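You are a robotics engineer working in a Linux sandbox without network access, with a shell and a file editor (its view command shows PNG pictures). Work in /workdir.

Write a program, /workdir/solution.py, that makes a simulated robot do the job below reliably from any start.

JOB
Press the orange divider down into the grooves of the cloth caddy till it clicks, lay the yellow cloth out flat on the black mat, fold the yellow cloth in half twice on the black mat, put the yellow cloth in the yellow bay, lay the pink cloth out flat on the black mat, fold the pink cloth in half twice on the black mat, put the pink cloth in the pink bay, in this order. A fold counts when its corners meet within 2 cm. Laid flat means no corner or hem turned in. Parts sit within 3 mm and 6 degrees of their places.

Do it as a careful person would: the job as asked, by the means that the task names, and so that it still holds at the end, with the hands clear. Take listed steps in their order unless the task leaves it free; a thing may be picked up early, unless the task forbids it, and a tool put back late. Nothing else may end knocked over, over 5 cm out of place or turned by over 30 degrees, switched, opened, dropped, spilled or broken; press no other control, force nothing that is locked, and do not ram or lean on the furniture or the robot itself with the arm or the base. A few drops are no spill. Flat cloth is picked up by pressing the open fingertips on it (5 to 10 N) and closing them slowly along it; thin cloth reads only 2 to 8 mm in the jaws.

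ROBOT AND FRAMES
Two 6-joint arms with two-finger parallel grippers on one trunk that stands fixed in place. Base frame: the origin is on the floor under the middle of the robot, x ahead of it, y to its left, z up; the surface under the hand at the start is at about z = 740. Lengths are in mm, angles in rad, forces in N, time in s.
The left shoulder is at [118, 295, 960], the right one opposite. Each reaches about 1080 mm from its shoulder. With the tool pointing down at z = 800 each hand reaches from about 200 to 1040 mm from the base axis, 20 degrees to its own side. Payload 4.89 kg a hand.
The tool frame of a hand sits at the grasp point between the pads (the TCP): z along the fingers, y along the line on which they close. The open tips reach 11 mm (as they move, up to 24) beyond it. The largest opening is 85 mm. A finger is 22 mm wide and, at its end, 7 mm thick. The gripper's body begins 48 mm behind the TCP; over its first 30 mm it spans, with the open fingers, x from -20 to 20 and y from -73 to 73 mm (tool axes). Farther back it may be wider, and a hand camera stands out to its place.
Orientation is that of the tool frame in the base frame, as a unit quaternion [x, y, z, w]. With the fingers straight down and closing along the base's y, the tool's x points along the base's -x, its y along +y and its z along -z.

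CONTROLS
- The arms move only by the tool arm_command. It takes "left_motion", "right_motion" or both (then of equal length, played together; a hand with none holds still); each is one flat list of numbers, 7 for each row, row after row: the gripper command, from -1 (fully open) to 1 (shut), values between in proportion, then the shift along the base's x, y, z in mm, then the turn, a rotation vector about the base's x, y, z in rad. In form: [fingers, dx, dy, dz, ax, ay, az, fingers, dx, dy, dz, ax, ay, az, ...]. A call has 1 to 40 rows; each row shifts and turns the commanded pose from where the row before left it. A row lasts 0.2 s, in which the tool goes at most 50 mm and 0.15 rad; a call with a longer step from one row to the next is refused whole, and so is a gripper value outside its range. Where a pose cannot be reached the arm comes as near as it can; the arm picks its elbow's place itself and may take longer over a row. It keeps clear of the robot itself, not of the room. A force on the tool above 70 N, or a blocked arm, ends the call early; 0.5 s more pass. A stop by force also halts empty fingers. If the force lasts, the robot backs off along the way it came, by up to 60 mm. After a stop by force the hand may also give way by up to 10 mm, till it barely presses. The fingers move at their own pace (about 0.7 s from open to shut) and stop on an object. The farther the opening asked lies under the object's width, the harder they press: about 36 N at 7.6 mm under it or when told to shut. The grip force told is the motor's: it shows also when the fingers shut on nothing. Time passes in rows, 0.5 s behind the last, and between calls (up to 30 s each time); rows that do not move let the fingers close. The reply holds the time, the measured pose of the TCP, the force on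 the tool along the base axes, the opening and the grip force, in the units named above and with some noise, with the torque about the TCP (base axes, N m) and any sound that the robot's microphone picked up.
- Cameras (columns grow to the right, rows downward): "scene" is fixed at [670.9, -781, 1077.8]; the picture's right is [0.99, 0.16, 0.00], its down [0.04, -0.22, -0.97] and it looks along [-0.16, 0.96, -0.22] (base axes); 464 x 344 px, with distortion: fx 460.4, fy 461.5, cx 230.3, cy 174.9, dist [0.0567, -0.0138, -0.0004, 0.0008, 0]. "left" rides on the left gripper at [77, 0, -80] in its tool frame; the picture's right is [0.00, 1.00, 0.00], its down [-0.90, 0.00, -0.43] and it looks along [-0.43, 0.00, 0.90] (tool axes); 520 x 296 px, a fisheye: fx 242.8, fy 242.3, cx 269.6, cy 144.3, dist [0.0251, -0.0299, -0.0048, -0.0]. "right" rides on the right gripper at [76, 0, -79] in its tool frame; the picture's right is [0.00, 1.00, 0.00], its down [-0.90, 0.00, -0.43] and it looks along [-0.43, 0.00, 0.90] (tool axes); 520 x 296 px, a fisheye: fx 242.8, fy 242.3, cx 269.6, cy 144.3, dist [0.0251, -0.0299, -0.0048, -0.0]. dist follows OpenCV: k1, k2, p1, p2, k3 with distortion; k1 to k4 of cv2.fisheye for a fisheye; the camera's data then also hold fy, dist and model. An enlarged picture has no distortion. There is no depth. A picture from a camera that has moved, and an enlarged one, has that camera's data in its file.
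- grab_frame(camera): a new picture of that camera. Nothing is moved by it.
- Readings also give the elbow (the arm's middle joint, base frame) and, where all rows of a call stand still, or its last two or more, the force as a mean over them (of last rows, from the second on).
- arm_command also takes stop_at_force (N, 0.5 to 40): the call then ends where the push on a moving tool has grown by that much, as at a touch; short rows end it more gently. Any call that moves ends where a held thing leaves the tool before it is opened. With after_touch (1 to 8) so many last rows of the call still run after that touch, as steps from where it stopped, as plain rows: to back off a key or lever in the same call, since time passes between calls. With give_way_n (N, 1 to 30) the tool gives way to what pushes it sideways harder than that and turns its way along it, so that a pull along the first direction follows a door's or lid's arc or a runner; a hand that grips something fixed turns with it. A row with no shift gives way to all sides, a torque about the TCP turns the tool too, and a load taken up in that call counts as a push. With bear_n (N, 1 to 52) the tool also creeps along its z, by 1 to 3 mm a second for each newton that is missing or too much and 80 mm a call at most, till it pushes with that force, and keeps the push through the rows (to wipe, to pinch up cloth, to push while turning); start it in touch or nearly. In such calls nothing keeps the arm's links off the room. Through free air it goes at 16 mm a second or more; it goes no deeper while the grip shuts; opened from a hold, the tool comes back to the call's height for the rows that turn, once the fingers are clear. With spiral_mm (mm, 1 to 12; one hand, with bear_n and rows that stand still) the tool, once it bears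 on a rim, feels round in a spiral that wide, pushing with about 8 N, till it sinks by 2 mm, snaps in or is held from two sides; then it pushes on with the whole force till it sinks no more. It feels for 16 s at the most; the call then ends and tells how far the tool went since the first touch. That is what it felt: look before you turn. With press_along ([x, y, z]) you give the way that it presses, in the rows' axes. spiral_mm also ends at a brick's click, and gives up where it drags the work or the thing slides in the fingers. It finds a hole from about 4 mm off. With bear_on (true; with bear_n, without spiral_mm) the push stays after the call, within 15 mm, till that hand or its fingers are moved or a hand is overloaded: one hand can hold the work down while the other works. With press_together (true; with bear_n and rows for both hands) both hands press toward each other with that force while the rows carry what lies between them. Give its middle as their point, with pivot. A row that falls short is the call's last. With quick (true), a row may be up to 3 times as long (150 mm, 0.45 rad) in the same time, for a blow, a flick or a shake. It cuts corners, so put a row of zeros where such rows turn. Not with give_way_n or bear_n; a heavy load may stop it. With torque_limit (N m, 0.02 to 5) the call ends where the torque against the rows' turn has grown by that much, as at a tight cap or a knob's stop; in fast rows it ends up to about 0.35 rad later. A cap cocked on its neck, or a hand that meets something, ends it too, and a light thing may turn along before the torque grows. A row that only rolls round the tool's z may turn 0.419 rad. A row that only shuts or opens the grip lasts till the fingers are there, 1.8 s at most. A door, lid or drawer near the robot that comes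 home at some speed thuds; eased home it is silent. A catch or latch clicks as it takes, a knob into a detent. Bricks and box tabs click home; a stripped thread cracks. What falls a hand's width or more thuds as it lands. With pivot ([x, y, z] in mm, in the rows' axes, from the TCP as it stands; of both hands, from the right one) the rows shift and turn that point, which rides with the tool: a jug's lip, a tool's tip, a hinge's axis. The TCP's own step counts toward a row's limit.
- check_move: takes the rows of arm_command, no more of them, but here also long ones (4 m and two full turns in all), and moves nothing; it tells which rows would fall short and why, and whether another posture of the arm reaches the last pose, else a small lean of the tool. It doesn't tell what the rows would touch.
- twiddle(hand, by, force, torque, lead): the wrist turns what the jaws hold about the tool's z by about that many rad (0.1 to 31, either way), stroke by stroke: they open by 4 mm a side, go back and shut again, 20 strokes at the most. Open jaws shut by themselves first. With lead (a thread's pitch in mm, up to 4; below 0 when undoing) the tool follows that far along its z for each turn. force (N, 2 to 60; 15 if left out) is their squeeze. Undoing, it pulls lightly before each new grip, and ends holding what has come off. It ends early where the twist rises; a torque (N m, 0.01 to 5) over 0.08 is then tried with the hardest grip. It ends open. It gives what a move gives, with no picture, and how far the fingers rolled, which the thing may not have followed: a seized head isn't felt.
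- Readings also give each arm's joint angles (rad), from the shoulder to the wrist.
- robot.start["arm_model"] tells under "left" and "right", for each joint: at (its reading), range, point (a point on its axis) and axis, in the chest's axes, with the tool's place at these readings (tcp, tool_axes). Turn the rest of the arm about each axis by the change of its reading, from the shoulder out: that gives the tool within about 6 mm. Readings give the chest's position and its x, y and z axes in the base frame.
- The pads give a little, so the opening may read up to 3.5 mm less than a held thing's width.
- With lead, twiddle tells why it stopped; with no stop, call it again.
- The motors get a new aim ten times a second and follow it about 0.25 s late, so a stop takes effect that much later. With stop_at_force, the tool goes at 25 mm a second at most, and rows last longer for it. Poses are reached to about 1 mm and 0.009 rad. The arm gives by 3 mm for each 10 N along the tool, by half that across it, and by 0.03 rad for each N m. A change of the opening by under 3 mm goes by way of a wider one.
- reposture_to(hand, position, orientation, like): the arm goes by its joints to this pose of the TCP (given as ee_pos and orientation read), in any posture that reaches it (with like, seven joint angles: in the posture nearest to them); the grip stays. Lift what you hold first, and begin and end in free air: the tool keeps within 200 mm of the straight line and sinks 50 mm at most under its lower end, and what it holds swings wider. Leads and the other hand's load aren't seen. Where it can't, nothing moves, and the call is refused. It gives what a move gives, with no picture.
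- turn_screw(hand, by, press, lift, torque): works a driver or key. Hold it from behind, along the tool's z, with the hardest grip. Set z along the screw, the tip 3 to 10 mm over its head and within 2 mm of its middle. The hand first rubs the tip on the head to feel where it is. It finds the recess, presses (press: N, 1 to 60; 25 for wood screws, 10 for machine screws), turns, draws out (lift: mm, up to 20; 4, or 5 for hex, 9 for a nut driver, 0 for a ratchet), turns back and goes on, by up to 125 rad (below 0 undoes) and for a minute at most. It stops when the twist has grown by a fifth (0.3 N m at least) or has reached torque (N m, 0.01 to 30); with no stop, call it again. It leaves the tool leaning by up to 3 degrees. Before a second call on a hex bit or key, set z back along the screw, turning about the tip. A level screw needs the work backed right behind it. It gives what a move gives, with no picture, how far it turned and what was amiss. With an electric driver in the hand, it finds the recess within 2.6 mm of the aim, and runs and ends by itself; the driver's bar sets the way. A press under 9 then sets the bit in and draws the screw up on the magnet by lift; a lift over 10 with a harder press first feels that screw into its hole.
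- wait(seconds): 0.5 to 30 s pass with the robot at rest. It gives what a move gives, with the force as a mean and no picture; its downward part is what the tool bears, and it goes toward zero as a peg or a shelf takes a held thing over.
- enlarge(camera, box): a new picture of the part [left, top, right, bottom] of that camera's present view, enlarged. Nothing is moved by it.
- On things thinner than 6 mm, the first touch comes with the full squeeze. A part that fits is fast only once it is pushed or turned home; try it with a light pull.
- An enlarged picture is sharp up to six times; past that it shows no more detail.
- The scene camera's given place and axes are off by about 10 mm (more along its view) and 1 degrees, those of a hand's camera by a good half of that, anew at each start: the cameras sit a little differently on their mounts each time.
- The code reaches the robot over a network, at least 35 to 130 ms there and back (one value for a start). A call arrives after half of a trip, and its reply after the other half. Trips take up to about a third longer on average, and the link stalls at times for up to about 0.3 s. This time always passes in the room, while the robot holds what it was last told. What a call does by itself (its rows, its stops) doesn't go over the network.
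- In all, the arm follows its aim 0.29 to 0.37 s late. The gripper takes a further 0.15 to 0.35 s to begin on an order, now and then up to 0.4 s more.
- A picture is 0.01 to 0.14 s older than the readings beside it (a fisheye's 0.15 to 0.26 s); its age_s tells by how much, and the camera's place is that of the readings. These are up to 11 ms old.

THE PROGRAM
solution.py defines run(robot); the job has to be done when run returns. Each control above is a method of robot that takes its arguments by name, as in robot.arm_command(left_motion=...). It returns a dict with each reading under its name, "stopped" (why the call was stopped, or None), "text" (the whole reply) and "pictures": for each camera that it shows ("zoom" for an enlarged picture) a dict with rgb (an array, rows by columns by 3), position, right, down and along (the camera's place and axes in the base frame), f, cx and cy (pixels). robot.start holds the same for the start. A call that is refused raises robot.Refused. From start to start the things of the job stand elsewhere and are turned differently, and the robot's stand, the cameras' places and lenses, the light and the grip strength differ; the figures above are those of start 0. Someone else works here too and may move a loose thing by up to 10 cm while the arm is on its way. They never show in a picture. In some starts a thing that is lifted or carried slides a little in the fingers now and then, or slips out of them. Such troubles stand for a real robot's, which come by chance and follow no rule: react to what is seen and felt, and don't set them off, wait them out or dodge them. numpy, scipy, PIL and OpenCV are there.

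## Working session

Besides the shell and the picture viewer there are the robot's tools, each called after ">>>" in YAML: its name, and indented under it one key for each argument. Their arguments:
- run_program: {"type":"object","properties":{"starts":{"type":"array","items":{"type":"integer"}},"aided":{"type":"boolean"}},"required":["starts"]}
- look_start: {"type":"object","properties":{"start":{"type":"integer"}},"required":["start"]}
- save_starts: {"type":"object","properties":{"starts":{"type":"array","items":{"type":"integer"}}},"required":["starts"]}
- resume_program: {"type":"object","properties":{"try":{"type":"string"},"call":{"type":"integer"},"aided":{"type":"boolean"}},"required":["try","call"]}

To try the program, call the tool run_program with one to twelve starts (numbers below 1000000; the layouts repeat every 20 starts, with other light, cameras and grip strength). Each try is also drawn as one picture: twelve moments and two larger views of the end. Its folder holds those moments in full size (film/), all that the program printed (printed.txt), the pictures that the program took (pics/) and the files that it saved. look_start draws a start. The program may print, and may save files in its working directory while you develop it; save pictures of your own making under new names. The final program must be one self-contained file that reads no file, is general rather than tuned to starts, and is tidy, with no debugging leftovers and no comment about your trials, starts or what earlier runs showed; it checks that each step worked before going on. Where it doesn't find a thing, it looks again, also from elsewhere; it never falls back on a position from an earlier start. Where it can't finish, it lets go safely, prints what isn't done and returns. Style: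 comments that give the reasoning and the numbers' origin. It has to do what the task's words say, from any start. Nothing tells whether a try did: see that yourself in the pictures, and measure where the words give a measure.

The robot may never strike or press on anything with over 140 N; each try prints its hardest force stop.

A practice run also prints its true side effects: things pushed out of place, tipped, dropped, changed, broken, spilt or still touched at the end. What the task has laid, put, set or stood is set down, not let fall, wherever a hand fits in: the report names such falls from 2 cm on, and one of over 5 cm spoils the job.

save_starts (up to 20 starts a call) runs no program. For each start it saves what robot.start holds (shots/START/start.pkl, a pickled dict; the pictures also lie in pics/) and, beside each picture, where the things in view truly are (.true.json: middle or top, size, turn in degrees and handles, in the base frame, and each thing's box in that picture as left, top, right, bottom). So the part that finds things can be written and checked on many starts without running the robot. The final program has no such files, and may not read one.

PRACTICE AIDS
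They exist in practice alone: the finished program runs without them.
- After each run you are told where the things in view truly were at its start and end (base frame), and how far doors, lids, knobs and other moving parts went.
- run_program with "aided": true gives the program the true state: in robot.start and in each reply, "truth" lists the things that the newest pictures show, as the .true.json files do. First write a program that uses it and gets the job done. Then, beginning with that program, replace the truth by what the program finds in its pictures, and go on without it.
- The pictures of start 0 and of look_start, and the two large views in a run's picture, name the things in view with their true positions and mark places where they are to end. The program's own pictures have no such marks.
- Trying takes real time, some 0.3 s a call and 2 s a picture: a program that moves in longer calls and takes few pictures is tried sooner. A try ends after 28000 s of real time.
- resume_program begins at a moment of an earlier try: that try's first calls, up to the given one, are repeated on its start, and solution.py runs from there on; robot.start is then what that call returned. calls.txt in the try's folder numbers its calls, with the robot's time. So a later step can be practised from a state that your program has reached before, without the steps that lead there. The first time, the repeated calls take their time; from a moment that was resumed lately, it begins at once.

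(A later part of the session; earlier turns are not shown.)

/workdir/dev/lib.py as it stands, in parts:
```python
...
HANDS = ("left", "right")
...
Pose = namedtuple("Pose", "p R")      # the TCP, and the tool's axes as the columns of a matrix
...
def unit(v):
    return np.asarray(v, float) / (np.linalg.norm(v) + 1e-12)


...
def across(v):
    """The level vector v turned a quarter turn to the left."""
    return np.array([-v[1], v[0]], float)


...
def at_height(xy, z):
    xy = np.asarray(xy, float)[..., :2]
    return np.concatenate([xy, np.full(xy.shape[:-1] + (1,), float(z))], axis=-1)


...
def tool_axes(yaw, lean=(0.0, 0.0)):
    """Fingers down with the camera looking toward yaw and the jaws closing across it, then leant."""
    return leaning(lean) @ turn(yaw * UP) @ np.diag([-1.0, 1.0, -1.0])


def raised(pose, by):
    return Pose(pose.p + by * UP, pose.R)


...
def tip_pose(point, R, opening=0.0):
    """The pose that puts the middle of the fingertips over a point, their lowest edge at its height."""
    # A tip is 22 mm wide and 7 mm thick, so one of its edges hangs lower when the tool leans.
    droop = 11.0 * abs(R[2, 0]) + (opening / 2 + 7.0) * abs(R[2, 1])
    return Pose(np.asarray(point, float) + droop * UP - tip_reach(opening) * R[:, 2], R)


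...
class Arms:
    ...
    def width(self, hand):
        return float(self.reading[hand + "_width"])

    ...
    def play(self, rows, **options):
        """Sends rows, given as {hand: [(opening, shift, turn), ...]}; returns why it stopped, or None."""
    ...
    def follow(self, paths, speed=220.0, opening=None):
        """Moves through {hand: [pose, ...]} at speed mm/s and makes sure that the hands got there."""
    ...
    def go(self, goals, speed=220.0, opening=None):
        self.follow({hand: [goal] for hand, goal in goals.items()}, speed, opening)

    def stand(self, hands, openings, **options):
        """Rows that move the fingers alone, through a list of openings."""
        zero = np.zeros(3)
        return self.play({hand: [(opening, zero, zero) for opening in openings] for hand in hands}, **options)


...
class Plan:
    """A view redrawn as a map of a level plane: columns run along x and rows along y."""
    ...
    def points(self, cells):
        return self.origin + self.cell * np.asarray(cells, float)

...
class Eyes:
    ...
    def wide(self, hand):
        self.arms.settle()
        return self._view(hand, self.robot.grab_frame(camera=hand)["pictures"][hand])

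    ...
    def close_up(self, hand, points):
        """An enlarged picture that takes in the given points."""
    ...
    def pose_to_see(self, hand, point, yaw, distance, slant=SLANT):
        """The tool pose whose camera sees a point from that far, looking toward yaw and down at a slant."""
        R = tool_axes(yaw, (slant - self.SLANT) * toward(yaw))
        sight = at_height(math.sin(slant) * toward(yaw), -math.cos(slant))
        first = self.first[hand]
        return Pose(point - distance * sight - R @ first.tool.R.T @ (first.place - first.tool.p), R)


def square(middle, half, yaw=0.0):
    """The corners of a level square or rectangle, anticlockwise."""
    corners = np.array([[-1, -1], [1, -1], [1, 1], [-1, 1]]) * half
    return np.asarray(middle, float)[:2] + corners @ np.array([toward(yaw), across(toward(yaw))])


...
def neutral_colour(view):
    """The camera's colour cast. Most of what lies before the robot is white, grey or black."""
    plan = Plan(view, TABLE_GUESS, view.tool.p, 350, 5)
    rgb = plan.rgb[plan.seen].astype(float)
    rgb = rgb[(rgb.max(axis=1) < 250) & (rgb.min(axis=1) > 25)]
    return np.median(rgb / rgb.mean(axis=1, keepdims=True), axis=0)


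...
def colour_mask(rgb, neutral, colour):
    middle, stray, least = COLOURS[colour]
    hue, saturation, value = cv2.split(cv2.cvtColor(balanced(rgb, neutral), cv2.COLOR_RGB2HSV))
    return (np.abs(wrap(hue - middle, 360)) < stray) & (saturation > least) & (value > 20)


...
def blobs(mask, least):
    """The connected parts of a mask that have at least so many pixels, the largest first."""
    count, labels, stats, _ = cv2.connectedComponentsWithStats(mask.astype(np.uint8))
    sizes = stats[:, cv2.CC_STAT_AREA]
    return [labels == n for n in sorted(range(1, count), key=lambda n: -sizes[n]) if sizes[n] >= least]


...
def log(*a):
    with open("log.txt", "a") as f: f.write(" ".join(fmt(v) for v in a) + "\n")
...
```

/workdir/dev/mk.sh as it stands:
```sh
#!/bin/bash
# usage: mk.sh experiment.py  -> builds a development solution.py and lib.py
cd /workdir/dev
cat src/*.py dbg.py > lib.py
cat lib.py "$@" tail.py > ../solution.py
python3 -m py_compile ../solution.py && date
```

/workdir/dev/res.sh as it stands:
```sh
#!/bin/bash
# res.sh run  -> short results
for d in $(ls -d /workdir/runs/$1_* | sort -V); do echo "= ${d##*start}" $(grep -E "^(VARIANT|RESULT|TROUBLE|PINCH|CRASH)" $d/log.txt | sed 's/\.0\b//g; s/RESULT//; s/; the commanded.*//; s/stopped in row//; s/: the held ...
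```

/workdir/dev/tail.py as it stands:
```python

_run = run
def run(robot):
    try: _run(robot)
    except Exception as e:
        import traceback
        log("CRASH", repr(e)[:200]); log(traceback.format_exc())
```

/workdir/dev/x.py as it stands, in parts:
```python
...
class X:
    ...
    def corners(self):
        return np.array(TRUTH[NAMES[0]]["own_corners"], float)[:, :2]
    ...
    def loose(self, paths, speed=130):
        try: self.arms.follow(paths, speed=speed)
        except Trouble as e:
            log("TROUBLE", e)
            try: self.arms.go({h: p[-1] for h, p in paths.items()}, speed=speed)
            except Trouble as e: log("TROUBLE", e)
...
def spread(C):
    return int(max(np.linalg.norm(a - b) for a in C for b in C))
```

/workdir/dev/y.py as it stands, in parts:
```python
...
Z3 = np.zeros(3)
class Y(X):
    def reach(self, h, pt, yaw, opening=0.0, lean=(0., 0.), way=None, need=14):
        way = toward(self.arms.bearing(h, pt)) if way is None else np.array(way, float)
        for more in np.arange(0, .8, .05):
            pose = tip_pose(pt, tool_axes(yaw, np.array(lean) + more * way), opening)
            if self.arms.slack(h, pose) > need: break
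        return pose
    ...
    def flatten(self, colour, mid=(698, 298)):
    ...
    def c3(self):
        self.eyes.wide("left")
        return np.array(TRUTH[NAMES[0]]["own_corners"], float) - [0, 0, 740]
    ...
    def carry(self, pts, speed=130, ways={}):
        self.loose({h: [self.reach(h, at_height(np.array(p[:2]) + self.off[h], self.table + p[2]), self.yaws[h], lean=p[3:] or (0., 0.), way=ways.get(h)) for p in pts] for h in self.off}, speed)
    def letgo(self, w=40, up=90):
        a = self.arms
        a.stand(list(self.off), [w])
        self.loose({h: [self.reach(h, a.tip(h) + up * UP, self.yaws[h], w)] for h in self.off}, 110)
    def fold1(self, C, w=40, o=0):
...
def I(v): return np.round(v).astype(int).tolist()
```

View /workdir/dev/m.png

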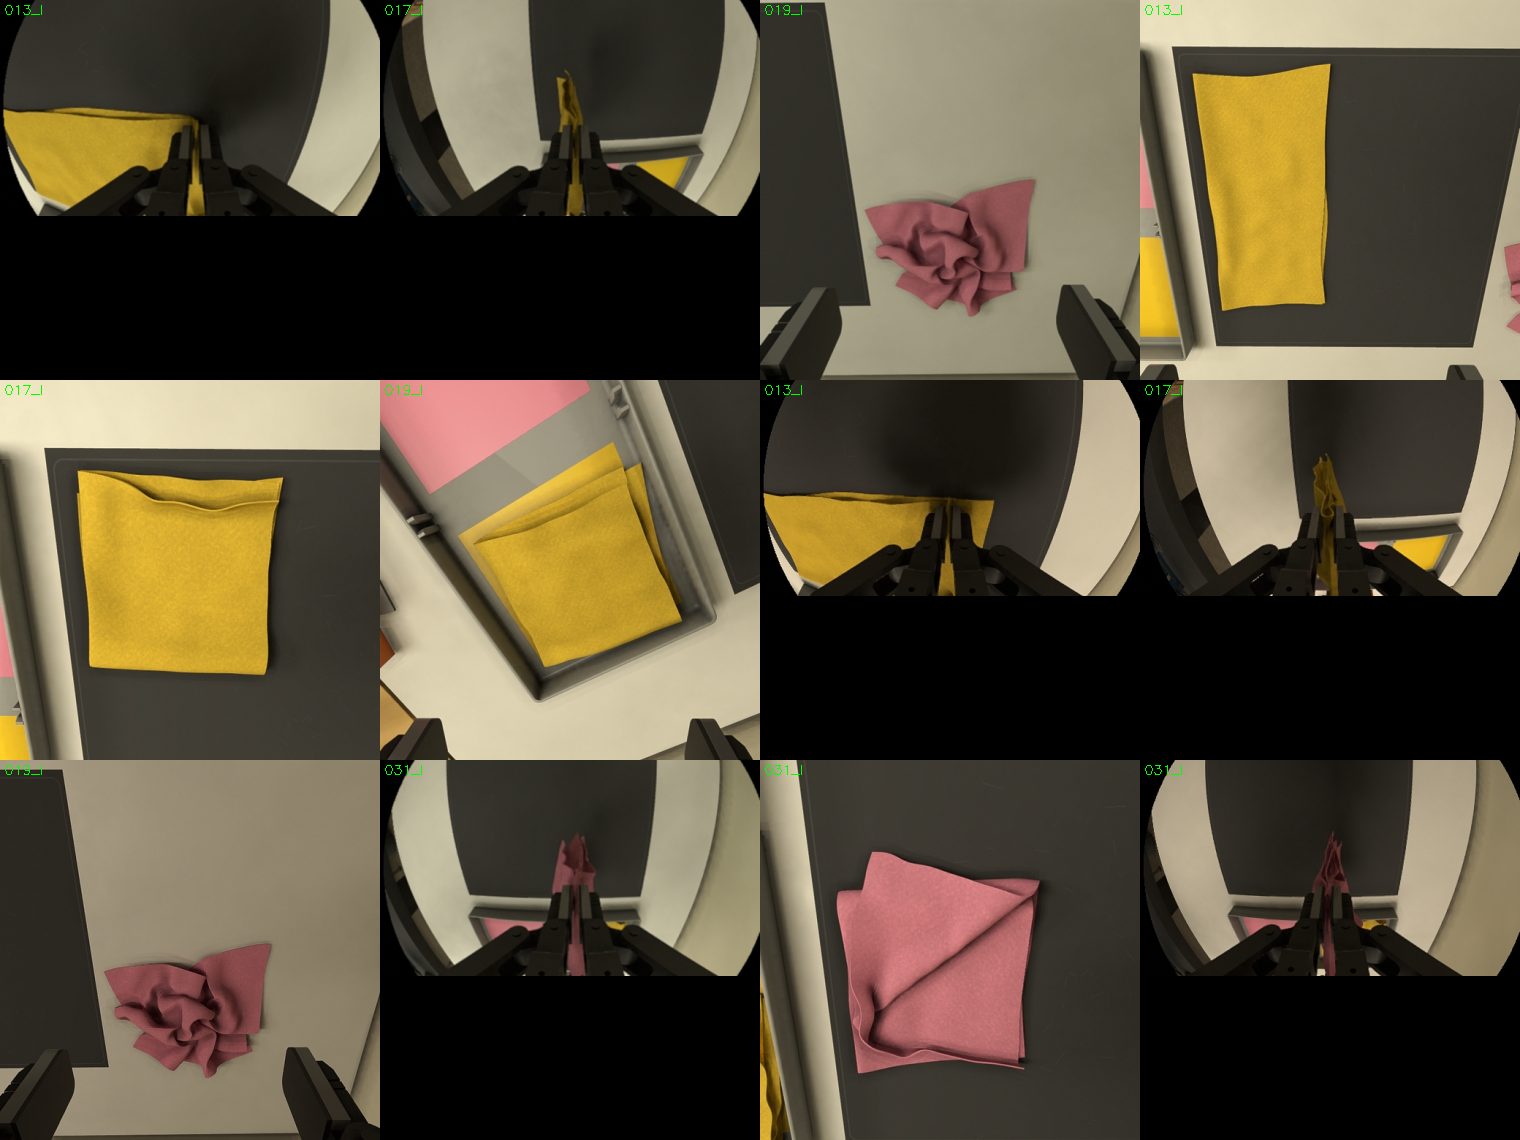

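```bash
cd /workdir/dev; cat > e11.py <<'EOF'

def edge_pinch(x, e, u, yaw, t0, t1, depth, w, force, steps):
    a = x.arms; h = "left"
    c = e + (depth - w / 2) * u
    R = lambda t: tool_axes(yaw, t * u)
    a.go({h: tip_pose(at_height(c, 810), R(t0), w)}, opening=w)
    a.go({h: tip_pose(at_height(c, 745), R(t0), w)}, speed=130)
    a.stand([h], [w] * 7, bear_n=force, press_along=[0, 0, -1])
    rows = []
    os_ = np.linspace(w, 0, steps + 1)
    ts = [t0 + (t1 - t0) * (n / steps) ** 2 for n in range(steps + 1)]
    for n in range(steps):
        rows.append((os_[n + 1], Z3, Z3))
        if t1 != t0 and n < steps - 1:
            rows.append((os_[n + 1], 23 * (R(ts[n + 1]) - R(ts[n + 2]))[:, 2], Rotation.from_matrix(R(ts[n + 2]) @ R(ts[n + 1]).T).as_rotvec()))
    a.play({h: rows}, bear_n=force, press_along=[0, 0, -1])
    if a.width(h) > 12: a.stand([h], [0] * 3)
    return c

V = [(.10, .10, 36, 42, 7, 1), (.15, .15, 36, 42, 7, 1), (.08, .3, 36, 42, 7, 6), (.07, .07, 48, 54, 7, 1), (.06, .3, 48, 54, 7, 7), (0, 0, 46, 38, 20, 1),
     (0, 0, 46, 38, 40, 1), (0, 0, 60, 52, 20, 1), (0, 0, 46, 38, 3, 1), (.1, .1, 36, 42, 20, 1), (0, 0, 36, 42, 25, 1), (0, 0, 60, 52, 7, 12)]
def run(robot):
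    x = Y(robot); a = x.arms; k = x.k
    x.park = Pose(np.array([430, -30, 1000.]), tool_axes(0.8))
    n = k
    for colour, s in (("yellow", 1), ("pink", -1)):
        x.flatten(colour)
        o = [7, 10][k % 2]
        C = x.fold1(x.top(), o=o)
        for top, bot, sg in ((3, 2, 1), (0, 1, -1)):
            ex = unit(C[2] + C[3] - C[0] - C[1]); ey = across(ex); u = -sg * ex
            v = V[n % 12]
            out = v[3] > v[2]
            pick = max if out else min
            e = pick(C[top], C[bot], key=lambda p: -p @ u)
            e = e + ((C[top] - e) @ ey - 16) * ey
            log("VARIANT |", "ABCDEFGHIJKL"[n % 12]); n += 3 if sg > 0 else 4
            try:
                c = edge_pinch(x, e, u, -Q, *v)
                w = a.width("left")
                p0 = a.aim["left"]
                x.loose({"left": [Pose(p0.p + at_height(12 * u, 50), p0.R)]})
                z = x.c3()[:, 2]
                log("RESULT", w, int(z[top]), int(z[bot]))
                x.loose({"left": [Pose(p0.p + at_height(0 * u, 10), p0.R)]})
                a.stand(["left"], [50]); x.loose({"left": [raised(a.aim["left"], 80)]})
            except Trouble as e: log("TROUBLE", e)
            C = x.c3()[:, :2]
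        C = x.top()
        ex = unit(C[2] + C[3] - C[0] - C[1]); ey = across(ex)
        lean, w = [(.15, 40), (.3, 40), (.3, 48)][k // 2 % 3]
        inset = [0, 4][k // 6]
        e = (C[1] + C[2]) / 2 - 5 * ex
        P = {"left": e - (11 + inset) * ey, "right": e - 138 * ey}
        R = {"left": tool_axes(-Q, -lean * ey), "right": tool_axes(Q)}
        log("VARIANT | ridge", o, lean, w, inset)
        pose = lambda z: {h: tip_pose(at_height(P[h], 740 + z), R[h], w) for h in HANDS}
        a.go({"left": pose(100)["left"]}, opening=w); a.go(pose(100), opening=w); a.go(pose(5), speed=130)
        a.stand(HANDS, [w] * 7, bear_n=7, press_along=[0, 0, -1])
        x.eyes.wide("left")
        a.stand(HANDS, [0], bear_n=7, press_along=[0, 0, -1]); a.stand(HANDS, [0])
        log("PINCH", a.width("left"), a.width("right"))
        m = (P["left"] + P["right"]) / 2; x.off = {h: P[h] - m for h in P}; x.yaws = {"left": -Q, "right": Q}
        x.carry([(*m, 80), (698 - s * 58, m[1], 165), (698 - s * 138, m[1], 165)])
        log("RESULT z", I(x.c3()[:, 2]))
        x.carry([(730 + s * 25, m[1], 230), (730 + s * 25, 0, 230), (730 + s * 25, 0, 150)])
        x.carry([(730 + s * 50, 0, 115), (730 + s * 115, 0, 48), (730 + s * 148, 0, 18)], 70)
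        x.letgo(30, 70)
        C = x.top((730 + s * 98, 0), 120, 330, -.5)
        log("RESULT bay", I(C - C[2]))
    x.top()
EOF
./mk.sh x.py y.py e11.py
```

```text
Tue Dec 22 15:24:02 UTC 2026
```

>>> run_program:
  starts: [0,1,2,3,4,5,6,7,8,9,10,11]
  aided: true

```text
start 0: the program ran to its end; ended at 347 s after 213 calls; force stops 0; side effects: none; picture: runs/016_start0/film.png
truly, at the start (base frame, mm): handled divider middle [620.0, -181.0, 788.0], turned 3.0 degrees; yellow cloth middle [630.0, 671.0, 755.0], its own corners [[554.0, 775.0, 747.0], [554.0, 568.0, 744.0], [705.0, 582.0, 741.0], [712.0, 776.0, 741.0]], 36% lying open; black mat top [730.0, 330.0, 740.0], turned 90.0 degrees; yellow bay top [828.0, 0.0, 744.0], turned 90.0 degrees; pink cloth middle [831.0, 671.0, 754.0], its own corners [[723.0, 769.0, 743.0], [744.0, 578.0, 741.0], [887.0, 573.0, 741.0], [900.0, 764.0, 741.0]], 37% lying open; pink bay top [632.0, 0.0, 744.0], turned 90.0 degrees; cloth caddy middle [730.0, 0.0, 760.0], turned -90.0 degrees; divider stand middle [620.0, -181.0, 751.0], turned 3.0 degrees
truly, at the end (base frame, mm): handled divider middle [620.0, -181.0, 788.0], turned 3.0 degrees; yellow cloth middle [833.0, -7.0, 753.0], its own corners [[721.0, 36.0, 752.0], [765.0, 86.0, 745.0], [801.0, 59.0, 745.0], [816.0, 52.0, 745.0]], 30% lying open; black mat top [730.0, 330.0, 740.0], turned 90.0 degrees; pink cloth middle [637.0, -1.0, 754.0], its own corners [[633.0, 88.0, 745.0], [688.0, 54.0, 754.0], [680.0, 77.0, 745.0], [726.0, 45.0, 745.0]], 27% lying open; pink bay top [632.0, 0.0, 744.0], turned 90.0 degrees; divider stand middle [620.0, -181.0, 751.0], turned 3.0 degrees; silicone spacer middle [380.0, -305.0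, 749.0], turned -90.0 degrees; cloth caddy middle [730.0, 0.0, 760.0], turned -90.0 degrees; silicone spacer middle [392.0, -355.0, 749.0], turned -90.0 degrees; carriage plate middle [540.0, -370.0, 762.0], turned -90.0 degrees

start 1: the program ran to its end; ended at 353 s after 220 calls; force stops 0; side effects: none; picture: runs/016_start1/film.png
truly, at the start (base frame, mm): handled divider middle [673.0, -190.0, 788.0], turned 20.0 degrees; yellow cloth middle [630.0, 671.0, 755.0], its own corners [[554.0, 775.0, 747.0], [554.0, 568.0, 744.0], [705.0, 582.0, 741.0], [712.0, 776.0, 741.0]], 36% lying open; black mat top [730.0, 330.0, 740.0], turned 90.0 degrees; yellow bay top [828.0, 0.0, 744.0], turned 90.0 degrees; pink cloth middle [831.0, 671.0, 754.0], its own corners [[723.0, 769.0, 743.0], [744.0, 578.0, 741.0], [887.0, 573.0, 741.0], [900.0, 764.0, 741.0]], 37% lying open; pink bay top [632.0, 0.0, 744.0], turned 90.0 degrees; cloth caddy middle [730.0, 0.0, 760.0], turned -90.0 degrees; divider stand middle [673.0, -190.0, 751.0], turned 20.0 degrees; silicone spacer middle [380.0, -305.0, 749.0], turned -90.0 degrees
truly, at the end (base frame, mm): handled divider middle [673.0, -190.0, 788.0], turned 20.0 degrees; yellow cloth middle [828.0, -4.0, 753.0], its own corners [[746.0, 54.0, 747.0], [748.0, 79.0, 745.0], [777.0, 74.0, 745.0], [853.0, 27.0, 745.0]], 27% lying open; black mat top [730.0, 330.0, 740.0], turned 90.0 degrees; pink cloth middle [635.0, -1.0, 750.0], its own corners [[670.0, 60.0, 745.0], [702.0, 63.0, 745.0], [716.0, 91.0, 745.0], [730.0, 53.0, 745.0]], 32% lying open; pink bay top [632.0, 0.0, 744.0], turned 90.0 degrees; silicone spacer middle [380.0, -305.0, 749.0], turned -90.0 degrees; divider stand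 middle [673.0, -190.0, 751.0], turned 20.0 degrees; cloth caddy middle [730.0, 0.0, 760.0], turned -90.0 degrees; silicone spacer middle [392.0, -355.0, 749.0], turned -90.0 degrees; carriage plate middle [540.0, -370.0, 762.0], turned -90.0 degrees

start 2: the program ran to its end; ended at 360 s after 227 calls; force stops 0; side effects: none; picture: runs/016_start2/film.png
truly, at the start (base frame, mm): handled divider middle [620.0, -191.0, 788.0], turned 12.0 degrees; yellow cloth middle [630.0, 671.0, 755.0], its own corners [[554.0, 775.0, 747.0], [554.0, 568.0, 744.0], [705.0, 582.0, 741.0], [712.0, 776.0, 741.0]], 36% lying open; black mat top [730.0, 330.0, 740.0], turned 90.0 degrees; yellow bay top [828.0, 0.0, 744.0], turned 90.0 degrees; pink cloth middle [831.0, 671.0, 754.0], its own corners [[723.0, 769.0, 743.0], [744.0, 578.0, 741.0], [887.0, 573.0, 741.0], [900.0, 764.0, 741.0]], 37% lying open; pink bay top [632.0, 0.0, 744.0], turned 90.0 degrees; cloth caddy middle [730.0, 0.0, 760.0], turned -90.0 degrees; divider stand middle [620.0, -191.0, 751.0], turned 12.0 degrees; silicone spacer middle [380.0, -305.0, 749.0], turned -90.0 degrees
truly, at the end (base frame, mm): handled divider middle [620.0, -191.0, 788.0], turned 12.0 degrees; yellow cloth middle [833.0, -2.0, 750.0], its own corners [[764.0, 74.0, 751.0], [751.0, 52.0, 748.0], [768.0, 87.0, 746.0], [770.0, 55.0, 745.0]], 28% lying open; black mat top [730.0, 330.0, 740.0], turned 90.0 degrees; yellow bay top [828.0, 0.0, 744.0], turned 90.0 degrees; pink cloth middle [633.0, -4.0, 756.0], its own corners [[666.0, 3.0, 745.0], [682.0, 76.0, 745.0], [712.0, 85.0, 745.0], [678.0, 69.0, 750.0]], 28% lying open; pink bay top [632.0, 0.0, 744.0], turned 90.0 degrees; divider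 stand middle [620.0, -191.0, 751.0], turned 12.0 degrees; silicone spacer middle [380.0, -305.0, 749.0], turned -90.0 degrees; cloth caddy middle [730.0, 0.0, 760.0], turned -90.0 degrees; silicone spacer middle [392.0, -355.0, 749.0], turned -90.0 degrees; carriage plate middle [540.0, -370.0, 762.0], turned -90.0 degrees

start 3: the program ran to its end; ended at 375 s after 220 calls; force stops 0; side effects: none; picture: runs/016_start3/film.png
truly, at the start (base frame, mm): handled divider middle [780.0, -194.0, 788.0], turned 11.0 degrees; yellow cloth middle [630.0, 671.0, 755.0], its own corners [[554.0, 775.0, 747.0], [553.0, 568.0, 744.0], [705.0, 582.0, 741.0], [712.0, 776.0, 741.0]], 36% lying open; black mat top [730.0, 330.0, 740.0], turned 90.0 degrees; yellow bay top [828.0, 0.0, 744.0], turned 90.0 degrees; pink cloth middle [831.0, 671.0, 754.0], its own corners [[723.0, 769.0, 743.0], [744.0, 579.0, 741.0], [886.0, 574.0, 741.0], [900.0, 764.0, 741.0]], 37% lying open; pink bay top [632.0, 0.0, 744.0], turned 90.0 degrees; cloth caddy middle [730.0, 0.0, 760.0], turned -90.0 degrees; divider stand middle [780.0, -194.0, 751.0], turned 11.0 degrees
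truly, at the end (base frame, mm): handled divider middle [780.0, -194.0, 788.0], turned 11.0 degrees; yellow cloth middle [829.0, -12.0, 750.0], its own corners [[735.0, 38.0, 747.0], [750.0, 78.0, 745.0], [771.0, 73.0, 746.0], [786.0, 27.0, 745.0]], 31% lying open; black mat top [730.0, 330.0, 740.0], turned 90.0 degrees; yellow bay top [828.0, 0.0, 744.0], turned 90.0 degrees; pink cloth middle [635.0, -2.0, 757.0], its own corners [[641.0, 48.0, 745.0], [642.0, 65.0, 745.0], [708.0, 92.0, 745.0], [720.0, 46.0, 746.0]], 29% lying open; pink bay top [632.0, 0.0, 744.0], turned 90.0 degrees; silicone spacer middle [380.0, -305.0, 749.0], turned -90.0 degrees; cloth caddy middle [730.0, 0.0, 760.0], turned -90.0 degrees; silicone spacer middle [392.0, -355.0, 749.0], turned -90.0 degrees; carriage plate middle [540.0, -370.0, 762.0], turned -90.0 degrees; carriage rest middle [540.0, -370.0, 747.0], turned -90.0 degrees

start 4: the program ran to its end; ended at 373 s after 227 calls; force stops 0; side effects: none; picture: runs/016_start4/film.png
truly, at the start (base frame, mm): handled divider middle [726.0, -195.0, 788.0], turned -13.0 degrees; yellow cloth middle [630.0, 671.0, 755.0], its own corners [[554.0, 775.0, 747.0], [554.0, 568.0, 744.0], [705.0, 582.0, 741.0], [712.0, 776.0, 741.0]], 36% lying open; black mat top [730.0, 330.0, 740.0], turned 90.0 degrees; yellow bay top [828.0, 0.0, 744.0], turned 90.0 degrees; pink cloth middle [831.0, 671.0, 754.0], its own corners [[723.0, 769.0, 743.0], [744.0, 578.0, 741.0], [887.0, 573.0, 741.0], [900.0, 764.0, 741.0]], 37% lying open; pink bay top [632.0, 0.0, 744.0], turned 90.0 degrees; cloth caddy middle [730.0, 0.0, 760.0], turned -90.0 degrees
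truly, at the end (base frame, mm): handled divider middle [726.0, -195.0, 788.0], turned -13.0 degrees; yellow cloth middle [832.0, -3.0, 753.0], its own corners [[732.0, 62.0, 745.0], [765.0, 64.0, 745.0], [812.0, 89.0, 749.0], [805.0, 39.0, 757.0]], 29% lying open; black mat top [730.0, 330.0, 740.0], turned 90.0 degrees; yellow bay top [828.0, 0.0, 744.0], turned 90.0 degrees; pink cloth middle [627.0, -12.0, 754.0], its own corners [[683.0, 6.0, 747.0], [685.0, 76.0, 746.0], [687.0, 65.0, 745.0], [713.0, 39.0, 747.0]], 28% lying open; pink bay top [632.0, 0.0, 744.0], turned 90.0 degrees; silicone spacer middle [380.0, -305.0, 749.0], turned -90.0 degrees; cloth caddy middle [730.0, 0.0, 760.0], turned -90.0 degrees; silicone spacer middle [392.0, -355.0, 749.0], turned -90.0 degrees; divider stand middle [726.0, -195.0, 751.0], turned -13.0 degrees; carriage plate middle [540.0, -370.0, 762.0], turned -90.0 degrees

start 5: the program ran to its end; ended at 360 s after 220 calls; force stops 0; side effects: none; picture: runs/016_start5/film.png
truly, at the start (base frame, mm): handled divider middle [632.0, -184.0, 788.0], turned 22.0 degrees; yellow cloth middle [630.0, 671.0, 755.0], its own corners [[554.0, 775.0, 747.0], [554.0, 568.0, 744.0], [705.0, 582.0, 741.0], [712.0, 776.0, 741.0]], 36% lying open; black mat top [730.0, 330.0, 740.0], turned 90.0 degrees; yellow bay top [828.0, 0.0, 744.0], turned 90.0 degrees; pink cloth middle [831.0, 671.0, 754.0], its own corners [[723.0, 769.0, 743.0], [744.0, 578.0, 741.0], [887.0, 573.0, 741.0], [900.0, 764.0, 741.0]], 37% lying open; pink bay top [632.0, 0.0, 744.0], turned 90.0 degrees; cloth caddy middle [730.0, 0.0, 760.0], turned -90.0 degrees; divider stand middle [632.0, -184.0, 751.0], turned 22.0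 degrees; silicone spacer middle [380.0, -305.0, 749.0], turned -90.0 degrees
truly, at the end (base frame, mm): handled divider middle [632.0, -184.0, 788.0], turned 22.0 degrees; yellow cloth middle [840.0, -16.0, 750.0], its own corners [[753.0, 54.0, 748.0], [769.0, 83.0, 745.0], [771.0, 49.0, 745.0], [771.0, 0.0, 745.0]], 30% lying open; black mat top [730.0, 330.0, 740.0], turned 90.0 degrees; yellow bay top [828.0, 0.0, 744.0], turned 90.0 degrees; pink cloth middle [635.0, -5.0, 752.0], its own corners [[672.0, 56.0, 745.0], [696.0, 65.0, 746.0], [701.0, 76.0, 745.0], [706.0, 51.0, 748.0]], 28% lying open; pink bay top [632.0, 0.0, 744.0], turned 90.0 degrees; divider stand middle [632.0, -184.0, 751.0], turned 22.0 degrees; silicone spacer middle [380.0, -305.0, 749.0], turned -90.0 degrees; cloth caddy middle [730.0, 0.0, 760.0], turned -90.0 degrees; silicone spacer middle [392.0, -355.0, 749.0], turned -90.0 degrees; carriage plate middle [540.0, -370.0, 762.0], turned -90.0 degrees

start 6: the program ran to its end; ended at 385 s after 227 calls; force stops 0; side effects: none; picture: runs/016_start6/film.png
truly, at the start (base frame, mm): handled divider middle [607.0, -171.0, 788.0], turned -6.0 degrees; yellow cloth middle [630.0, 671.0, 755.0], its own corners [[554.0, 775.0, 747.0], [554.0, 568.0, 744.0], [705.0, 582.0, 741.0], [712.0, 776.0, 741.0]], 36% lying open; black mat top [730.0, 330.0, 740.0], turned 90.0 degrees; yellow bay top [828.0, 0.0, 744.0], turned 90.0 degrees; pink cloth middle [831.0, 671.0, 754.0], its own corners [[723.0, 769.0, 743.0], [744.0, 578.0, 741.0], [887.0, 573.0, 741.0], [900.0, 764.0, 741.0]], 37% lying open; pink bay top [632.0, 0.0, 744.0], turned 90.0 degrees; divider stand middle [607.0, -171.0, 751.0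], turned -6.0 degrees; cloth caddy middle [730.0, 0.0, 760.0], turned -90.0 degrees; silicone spacer middle [380.0, -305.0, 749.0], turned -90.0 degrees
truly, at the end (base frame, mm): handled divider middle [607.0, -171.0, 788.0], turned -6.0 degrees; yellow cloth middle [812.0, -16.0, 757.0], its own corners [[740.0, 76.0, 745.0], [749.0, -23.0, 745.0], [762.0, 1.0, 745.0], [789.0, 76.0, 745.0]], 29% lying open; black mat top [730.0, 330.0, 740.0], turned 90.0 degrees; pink cloth middle [623.0, 13.0, 751.0], its own corners [[678.0, 91.0, 745.0], [692.0, 77.0, 746.0], [695.0, 70.0, 746.0], [707.0, 74.0, 747.0]], 26% lying open; pink bay top [632.0, 0.0, 744.0], turned 90.0 degrees; divider stand middle [607.0, -171.0, 751.0], turned -6.0 degrees; silicone spacer middle [380.0, -305.0, 749.0], turned -90.0 degrees; cloth caddy middle [730.0, 0.0, 760.0], turned -90.0 degrees; silicone spacer middle [392.0, -355.0, 749.0], turned -90.0 degrees; carriage plate middle [540.0, -370.0, 762.0], turned -90.0 degrees

start 7: the program ran to its end; ended at 367 s after 227 calls; force stops 0; side effects: none; picture: runs/016_start7/film.png
truly, at the start (base frame, mm): handled divider middle [612.0, -170.0, 788.0], turned 1.0 degrees; yellow cloth middle [630.0, 671.0, 755.0], its own corners [[554.0, 775.0, 747.0], [554.0, 568.0, 744.0], [705.0, 582.0, 741.0], [712.0, 776.0, 741.0]], 36% lying open; black mat top [730.0, 330.0, 740.0], turned 90.0 degrees; yellow bay top [828.0, 0.0, 744.0], turned 90.0 degrees; pink cloth middle [831.0, 671.0, 754.0], its own corners [[723.0, 769.0, 743.0], [744.0, 578.0, 741.0], [887.0, 573.0, 741.0], [900.0, 764.0, 741.0]], 37% lying open; pink bay top [632.0, 0.0, 744.0], turned 90.0 degrees; cloth caddy middle [730.0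, 0.0, 760.0], turned -90.0 degrees; divider stand middle [612.0, -170.0, 751.0], turned 1.0 degrees
truly, at the end (base frame, mm): handled divider middle [612.0, -170.0, 788.0], turned 1.0 degrees; yellow cloth middle [831.0, 0.0, 756.0], its own corners [[750.0, 66.0, 748.0], [768.0, 76.0, 745.0], [776.0, 82.0, 747.0], [794.0, 45.0, 745.0]], 26% lying open; black mat top [730.0, 330.0, 740.0], turned 90.0 degrees; pink cloth middle [635.0, -4.0, 753.0], its own corners [[677.0, 46.0, 745.0], [676.0, 54.0, 745.0], [713.0, 88.0, 745.0], [727.0, 41.0, 745.0]], 32% lying open; pink bay top [632.0, 0.0, 744.0], turned 90.0 degrees; divider stand middle [612.0, -170.0, 751.0], turned 1.0 degrees; silicone spacer middle [380.0, -305.0, 749.0], turned -90.0 degrees; cloth caddy middle [730.0, 0.0, 760.0], turned -90.0 degrees; silicone spacer middle [392.0, -355.0, 749.0], turned -90.0 degrees; carriage plate middle [540.0, -370.0, 762.0], turned -90.0 degrees; carriage rest middle [540.0, -370.0, 747.0], turned -90.0 degrees

start 8: the program ran to its end; ended at 388 s after 241 calls; force stops 0; side effects: none; picture: runs/016_start8/film.png
truly, at the start (base frame, mm): handled divider middle [648.0, -204.0, 788.0], turned -6.0 degrees; yellow cloth middle [630.0, 671.0, 755.0], its own corners [[554.0, 775.0, 747.0], [554.0, 568.0, 744.0], [705.0, 582.0, 741.0], [712.0, 776.0, 741.0]], 36% lying open; black mat top [730.0, 330.0, 740.0], turned 90.0 degrees; yellow bay top [828.0, 0.0, 744.0], turned 90.0 degrees; pink cloth middle [831.0, 671.0, 754.0], its own corners [[723.0, 769.0, 743.0], [744.0, 578.0, 741.0], [887.0, 573.0, 741.0], [900.0, 764.0, 741.0]], 37% lying open; pink bay top [632.0, 0.0, 744.0], turned 90.0 degrees; cloth caddy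 middle [730.0, 0.0, 760.0], turned -90.0 degrees; divider stand middle [648.0, -204.0, 751.0], turned -6.0 degrees
truly, at the end (base frame, mm): handled divider middle [648.0, -204.0, 788.0], turned -6.0 degrees; yellow cloth middle [837.0, 0.0, 752.0], its own corners [[747.0, 72.0, 752.0], [783.0, 49.0, 745.0], [802.0, 92.0, 747.0], [801.0, 50.0, 745.0]], 31% lying open; black mat top [730.0, 330.0, 740.0], turned 90.0 degrees; yellow bay top [828.0, 0.0, 744.0], turned 90.0 degrees; pink cloth middle [630.0, 0.0, 759.0], its own corners [[656.0, 84.0, 745.0], [666.0, 70.0, 745.0], [683.0, 68.0, 745.0], [700.0, 51.0, 747.0]], 26% lying open; pink bay top [632.0, 0.0, 744.0], turned 90.0 degrees; silicone spacer middle [380.0, -305.0, 749.0], turned -90.0 degrees; divider stand middle [648.0, -204.0, 751.0], turned -6.0 degrees; cloth caddy middle [730.0, 0.0, 760.0], turned -90.0 degrees; silicone spacer middle [392.0, -355.0, 749.0], turned -90.0 degrees; carriage plate middle [540.0, -370.0, 762.0], turned -90.0 degrees

start 9: the program ran to its end; ended at 357 s after 221 calls; force stops 0; side effects: none; picture: runs/016_start9/film.png
truly, at the start (base frame, mm): handled divider middle [644.0, -168.0, 788.0], turned -18.0 degrees; yellow cloth middle [630.0, 671.0, 755.0], its own corners [[554.0, 775.0, 747.0], [554.0, 568.0, 744.0], [705.0, 582.0, 741.0], [712.0, 776.0, 741.0]], 36% lying open; black mat top [730.0, 330.0, 740.0], turned 90.0 degrees; yellow bay top [828.0, 0.0, 744.0], turned 90.0 degrees; pink cloth middle [831.0, 671.0, 754.0], its own corners [[723.0, 769.0, 743.0], [744.0, 578.0, 741.0], [887.0, 573.0, 741.0], [900.0, 764.0, 741.0]], 37% lying open; pink bay top [632.0, 0.0, 744.0], turned 90.0 degrees; cloth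 caddy middle [730.0, 0.0, 760.0], turned -90.0 degrees; divider stand middle [644.0, -168.0, 751.0], turned -18.0 degrees
truly, at the end (base frame, mm): handled divider middle [644.0, -168.0, 788.0], turned -18.0 degrees; yellow cloth middle [828.0, -41.0, 761.0], its own corners [[738.0, 4.0, 750.0], [732.0, -4.0, 745.0], [783.0, -14.0, 745.0], [800.0, -14.0, 745.0]], 23% lying open; black mat top [730.0, 330.0, 740.0], turned 90.0 degrees; pink cloth middle [637.0, -5.0, 754.0], its own corners [[671.0, 66.0, 747.0], [675.0, 80.0, 745.0], [693.0, 71.0, 745.0], [701.0, 45.0, 745.0]], 27% lying open; pink bay top [632.0, 0.0, 744.0], turned 90.0 degrees; divider stand middle [644.0, -168.0, 751.0], turned -18.0 degrees; silicone spacer middle [380.0, -305.0, 749.0], turned -90.0 degrees; cloth caddy middle [730.0, 0.0, 760.0], turned -90.0 degrees; silicone spacer middle [392.0, -355.0, 749.0], turned -90.0 degrees; carriage plate middle [540.0, -370.0, 762.0], turned -90.0 degrees

start 10: the program ran to its end; ended at 355 s after 221 calls; force stops 0; side effects: none; picture: runs/016_start10/film.png
truly, at the start (base frame, mm): handled divider middle [707.0, -206.0, 788.0], turned -4.0 degrees; yellow cloth middle [630.0, 671.0, 755.0], its own corners [[554.0, 775.0, 747.0], [554.0, 568.0, 744.0], [705.0, 582.0, 741.0], [712.0, 776.0, 741.0]], 36% lying open; black mat top [730.0, 330.0, 740.0], turned 90.0 degrees; yellow bay top [828.0, 0.0, 744.0], turned 90.0 degrees; pink cloth middle [831.0, 671.0, 754.0], its own corners [[723.0, 769.0, 743.0], [744.0, 578.0, 741.0], [887.0, 573.0, 741.0], [900.0, 764.0, 741.0]], 37% lying open; pink bay top [632.0, 0.0, 744.0], turned 90.0 degrees; cloth caddy middle [730.0, 0.0, 760.0], turned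 -90.0 degrees; divider stand middle [707.0, -206.0, 751.0], turned -4.0 degrees; silicone spacer middle [380.0, -305.0, 749.0], turned -90.0 degrees; carriage plate middle [540.0, -370.0, 762.0], turned -90.0 degrees; silicone spacer middle [392.0, -355.0, 749.0], turned -90.0 degrees
truly, at the end (base frame, mm): handled divider middle [707.0, -206.0, 788.0], turned -4.0 degrees; yellow cloth middle [842.0, -5.0, 752.0], its own corners [[755.0, 63.0, 745.0], [748.0, 32.0, 745.0], [774.0, 75.0, 745.0], [787.0, 44.0, 745.0]], 27% lying open; black mat top [730.0, 330.0, 740.0], turned 90.0 degrees; yellow bay top [828.0, 0.0, 744.0], turned 90.0 degrees; pink cloth middle [631.0, 3.0, 754.0], its own corners [[683.0, 46.0, 745.0], [671.0, 71.0, 745.0], [683.0, 58.0, 746.0], [700.0, 85.0, 751.0]], 26% lying open; pink bay top [632.0, 0.0, 744.0], turned 90.0 degrees; silicone spacer middle [380.0, -305.0, 749.0], turned -90.0 degrees; cloth caddy middle [730.0, 0.0, 760.0], turned -90.0 degrees; silicone spacer middle [392.0, -355.0, 749.0], turned -90.0 degrees; divider stand middle [707.0, -206.0, 751.0], turned -4.0 degrees; carriage plate middle [540.0, -370.0, 762.0], turned -90.0 degrees

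start 11: the program ran to its end; ended at 373 s after 220 calls; force stops 0; side effects: none; picture: runs/016_start11/film.png
truly, at the start (base frame, mm): handled divider middle [750.0, -177.0, 788.0], turned -26.0 degrees; yellow cloth middle [630.0, 671.0, 755.0], its own corners [[554.0, 775.0, 747.0], [554.0, 568.0, 744.0], [705.0, 582.0, 741.0], [712.0, 776.0, 741.0]], 36% lying open; black mat top [730.0, 330.0, 740.0], turned 90.0 degrees; yellow bay top [828.0, 0.0, 744.0], turned 90.0 degrees; pink cloth middle [831.0, 671.0, 754.0], its own corners [[723.0, 769.0, 743.0], [744.0, 578.0, 741.0], [887.0, 573.0, 741.0], [900.0, 764.0, 741.0]], 37% lying open; pink bay top [632.0, 0.0, 744.0], turned 90.0 degrees; cloth caddy middle [730.0, 0.0, 760.0], turned -90.0 degrees; divider stand middle [750.0, -177.0, 751.0], turned -26.0 degrees
truly, at the end (base frame, mm): handled divider middle [750.0, -177.0, 788.0], turned -26.0 degrees; yellow cloth middle [847.0, -16.0, 751.0], its own corners [[744.0, 35.0, 750.0], [773.0, 76.0, 745.0], [773.0, 41.0, 745.0], [787.0, 15.0, 745.0]], 30% lying open; black mat top [730.0, 330.0, 740.0], turned 90.0 degrees; yellow bay top [828.0, 0.0, 744.0], turned 90.0 degrees; pink cloth middle [637.0, -4.0, 750.0], its own corners [[670.0, 52.0, 745.0], [707.0, 63.0, 745.0], [722.0, 79.0, 745.0], [725.0, 49.0, 746.0]], 30% lying open; pink bay top [632.0, 0.0, 744.0], turned 90.0 degrees; silicone spacer middle [380.0, -305.0, 749.0], turned -90.0 degrees; cloth caddy middle [730.0, 0.0, 760.0], turned -90.0 degrees; silicone spacer middle [392.0, -355.0, 749.0], turned -90.0 degrees; carriage plate middle [540.0, -370.0, 762.0], turned -90.0 degrees; divider stand middle [750.0, -177.0, 751.0], turned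 -26.0 degrees
```

```bash
cd /workdir/dev; ./res.sh 016 | sed 's/VARIANT//g; s/PINCH/P/g' > /tmp/r.txt; tr '|' '\n' < /tmp/r.txt | grep -E "^ [A-L] " | sort | awk '{k=$1; $1=""; a[k]=a[k] " |" $0} END {for (k in a) print k, a[k]}' | sort; tr '|' '\n' < /tmp/r.txt | grep ridge | sed 's/bay.*//' | sort; grep -o "f1 [^ ]* [^ ]*" /tmp/r.txt | tr '\n' ' '
```

```text
A  | 2.20 48 1 | 2.60 58 1 | 2.70 62 5 | 3.20 51 1
B  | 0.80 45 1 | 0.90 45 1 TROUBLE 2 (left hand) lost | 1.60 52 1 | 3.50 52 48
C  | 0.00 6 1 | 2.30 50 1 | 2.30 50 1 | 2.40 49 1
D  | 2.40 64 1 | 2.50 53 48 | 3.20 78 51 | 5.00 53 46
E  | 3.70 55 48 | 4.00 56 47 | 5.80 54 51 | 7.60 55 50
F  | 2.40 32 1 | 4.80 35 45 | 7.10 36 1 | 7.70 34 22
G  | 2.50 16 1 | 3.00 31 37 | 6.20 17 1 | 7.50 12 1
H  | 10.00 30 5 | 10.90 28 1 | 4.00 37 16 | 6.70 27 47
I  | 2.40 25 1 | 2.70 40 1 | 2.80 20 1 | 2.80 36 1
J  | 2.00 52 1 | 2.50 69 33 | 6.00 43 41 | 6.00 44 1
K  | 2.10 51 41 | 2.20 39 4 | 2.30 42 1 | 2.70 43 39
L  | 10.30 32 1 | 10.40 35 1 | 11.00 35 1 | 3.60 48 7
 ridge 10 0.15 40 0 P 2.50 4.00 z [36,31,30,27] 
 ridge 10 0.15 40 0 P 2.70 5.50 z [26,30,31,36] 
 ridge 10 0.15 40 4 P 2.70 5.00 z [30,35,41,39] 
 ridge 10 0.15 40 4 P 2.80 3.60 z [43,33,33,35] 
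 ridge 10 0.30 40 0 P 2.40 2.20 z [35,39,34,34] 
 ridge 10 0.30 40 0 P 4.50 3.40 z [25,31,35,36] 
 ridge 10 0.30 40 4 P 2.50 3.90 z [37,31,40,55] 
 ridge 10 0.30 40 4 P 7.80 3.80 TROUBLE 5 (left hand) lost z [21,1,1,10] 
 ridge 10 0.30 48 0 P 2.70 4.90 z [37,42,31,28] 
 ridge 10 0.30 48 0 P 3.10 1.90 z [37,30,29,42] 
 ridge 10 0.30 48 4 P 2.80 4.20 z [36,48,29,40] 
 ridge 10 0.30 48 4 P 3.00 4.40 z [39,32,32,37] 
 ridge 7 0.15 40 0 P 2.80 1.80 z [1,31,37,57] 
 ridge 7 0.15 40 0 P 4.00 1.90 z [44,30,28,17] 
 ridge 7 0.15 40 4 P 3.20 8.00 z [34,32,36,47] 
 ridge 7 0.15 40 4 P 3.90 5.20 z [33,1,1,35] 
 ridge 7 0.30 40 0 P 3.90 3.30 z [47,26,29,21] 
 ridge 7 0.30 40 0 P 5.30 6.40 z [19,29,33,77] 
 ridge 7 0.30 40 4 P 2.20 6.70 z [36,34,42,51] 
 ridge 7 0.30 40 4 P 3.10 4.00 z [12,2,66,50] 
 ridge 7 0.30 48 0 P 3.50 3.20 z [25,47,44,63] 
 ridge 7 0.30 48 0 P 4.10 6.30 z [34,22,65,54] 
 ridge 7 0.30 48 4 P 3.80 2.50 z [40,60,4,49] 
 ridge 7 0.30 48 4 P 6.60 3.30 z [42,26,29,25] 
f1 [-21,-22] [-18,3] f1 [6,9] [7,-25] f1 [-8,-24] [-5,-27] f1 [-4,-23] [-2,-27] f1 [7,10] [12,-28] f1 [-18,-26] [-17,4] f1 [-7,-23] [-4,-27] f1 [-5,-23] [-4,-22] f1 [7,7] [9,-28] f1 [-8,-25] [-9,-19] f1 [-7,-23] [-6,-26] f1 [-3,-22] [-3,-28] f1 [-6,6] [-3,5] f1 [-4,6] [-2,2] f1 [-9,-26] [-5,-25] f1 [-3,-22] [-2,-28] f1 [11,11] [8,-34] f1 [-15,-24] [-16,-5] f1 [-8,-23] [-3,-27] f1 [-3,-23] [-3,-24] f1 [9,10] [12,-27] f1 [-16,-22] [-16,4] f1 [-8,-25] [-5,-26] f1 [-4,-23] [-3,-26] 
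```

```bash
cd /workdir/dev; cat > z.py <<'EOF'

class W(Y):
    def top(self, c=(698, 298), half=200, d=480, yaw=0.0):
        p, R = self.arms.aim["right"]
        self.arms.follow({"right": [Pose(np.array([p[0], min(p[1], 200), p[2]]), R), self.park]}, opening=85)
        self.arms.go({"left": self.eyes.pose_to_see("left", at_height(c, 740), yaw, d)}, opening=85)
        self.view = self.eyes.close_up("left", at_height(square(c, half), 740))
        return self.corners()
    def edges(self, C, colour):
        """strip middle: points on the open and the closed edge, corrected by the true corners"""
        if not hasattr(self, "neutral"): self.neutral = neutral_colour(self.eyes.first["left"])
        plan = Plan(self.view, 742, C.mean(0), 220, 0.5)
        m = blobs(colour_mask(plan.rgb, self.neutral, colour) & plan.seen, 100)[0]
        pts = plan.points(np.argwhere(m)[:, ::-1])
        ex = unit(C[2] + C[3] - C[0] - C[1]); ey = across(ex)
        u, v = (pts - C.mean(0)) @ ex, (pts - C.mean(0)) @ ey
        cv = (C - C.mean(0)) @ ey
        bias = (v[u > 135].max() + v[u < -135].max()) / 2 - (max(cv[0], cv[1]) + max(cv[2], cv[3])) / 2
        um = (u[v > -20].max() + u[v > -20].min()) / 2
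        uc = (u[v < -130].max() + u[v < -130].min()) / 2 - um
        mid = np.abs(u) < 20
        return C.mean(0) + (v[mid].max() - bias) * ey, C.mean(0) + uc * ex + (v[mid].min() - bias) * ey, ex, ey
    def tuck(self, p, by, force=4, w=40):
        a = self.arms
        a.go({"left": tip_pose(at_height(p, 800), tool_axes(0), w)}, opening=w)
        a.go({"left": tip_pose(at_height(p, 745), tool_axes(0), w)}, speed=130)
        a.stand(["left"], [w] * 6, bear_n=force)
        a.stand(["left"], [w - by], bear_n=force)
        a.go({"left": raised(a.aim["left"], 60)})
    def press2(self, P, L, w, z=5, force=7, look=True):
        a = self.arms
        self.yaws = {"left": -Q, "right": Q}
        pose = lambda z: {h: tip_pose(at_height(P[h], 740 + z), tool_axes(self.yaws[h], L[h]), w) for h in HANDS}
        a.go({"left": pose(90)["left"]}, opening=w); a.go(pose(90), opening=w); a.go(pose(z), speed=130)
        a.stand(HANDS, [w] * 7, bear_n=force, press_along=[0, 0, -1])
        if look: self.eyes.close_up("left", at_height(square(P["left"], 40), 740))
        a.stand(HANDS, [0], bear_n=force, press_along=[0, 0, -1]); a.stand(HANDS, [0])
        log("PINCH", f'{a.width("left"):.1f}', f'{a.width("right"):.1f}')
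        if look: self.eyes.close_up("left", at_height(square(P["left"], 40), 740))
        m = (P["left"] + P["right"]) / 2; self.off = {h: P[h] - m for h in P}
        return m
    def carry2(self, pts, side, speed=130):
        self.loose({h: [self.reach(h, at_height(np.array(p[:2]) + self.off[h], 740 + p[2]), self.yaws[h], lean=np.array([p[3] if len(p) > 3 else 0, side * (1 if h == "right" else -1)]), way=(0, 1) if h == "right" and p[1] > 100 else None) for p in pts] for h in HANDS}, speed)
    def open2(self, w, up):
        a = self.arms
        a.stand(HANDS, [w]); self.loose({h: [raised(a.aim[h], up)] for h in HANDS}, 110)
EOF
cat > e12.py <<'EOF'

def run(robot):
    x = W(robot); a = x.arms; k = x.k
    x.park = Pose(np.array([430, -60, 1000.]), tool_axes(0.8))
    for colour, s in (("yellow", 1), ("pink", -1)):
        x.flatten(colour)
        C = x.fold1(x.top())
        o, c, ex, ey = x.edges(C, colour)
        where = [45, 105][k % 2]; by = [14, 20][k // 2 % 2]
        back = 0 if s > 0 else [.4, .7][k % 2]
        log("VARIANT |", where, by, back)
        x.tuck(c + where * ey, by)
        C = x.top((698, 235), 165, 380)
        log("RESULT t", I(C[0] - C[1]), I(C[3] - C[2]))
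        o, c, ex, ey = x.edges(C, colour)
        x.eyes.close_up("left", at_height(square(o, 60), 740))
        m = x.press2({"left": o - 11.5 * ey, "right": c + 13 * ey}, {"left": -.3 * ey, "right": .1 * ey}, 40)
        x.carry2([(*m, 80), (640 - s * 20, m[1], 165), (640 - s * 130, m[1], 165)], .1)
        log("RESULT z", I(x.c3()[:, 2]))
        x.carry2([(640 - s * 60, m[1], 110, -s * back * .3), (640 + s * 40, m[1], 28, -s * back), (640 + s * 82, m[1], 12, -s * back)], .1, 100)
        x.open2(36, 60)
        C = x.top((640, 235), 120, 330)
        log("RESULT f2", I(C - C[2]), spread(C))
        tilt, depth, w = [(.12, 46, 54), (0, 32, 44)][k // 2 % 2]
        e = C.mean(0) + [s * (148 - depth + w / 2), 0]
        m = x.press2({"left": e - [0, 14], "right": e - [0, 134]}, {"left": (-s * tilt, -.05), "right": (-s * tilt, .05)}, w, z=8)
        x.carry2([(m[0] - s * 45, m[1], 80), (m[0] - s * 85, m[1], 200)], .05)
        log("RESULT z", I(x.c3()[:, 2]))
        x.carry2([(730 + s * 25, 0, 200), (730 + s * 25, 0, 150)], .05)
        x.carry2([(730 + s * 50, 0, 110), (730 + s * 112, 0, 46), (730 + s * 142, 0, 18)], .05, 70)
        x.open2(30, 70)
        C = x.top((730 + s * 98, 0), 120, 330, -.5)
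        log("RESULT bay", I(C - C[2]), spread(C))
    x.top()
EOF
./mk.sh x.py y.py z.py e12.py
```

```text
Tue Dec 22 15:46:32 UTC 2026
```

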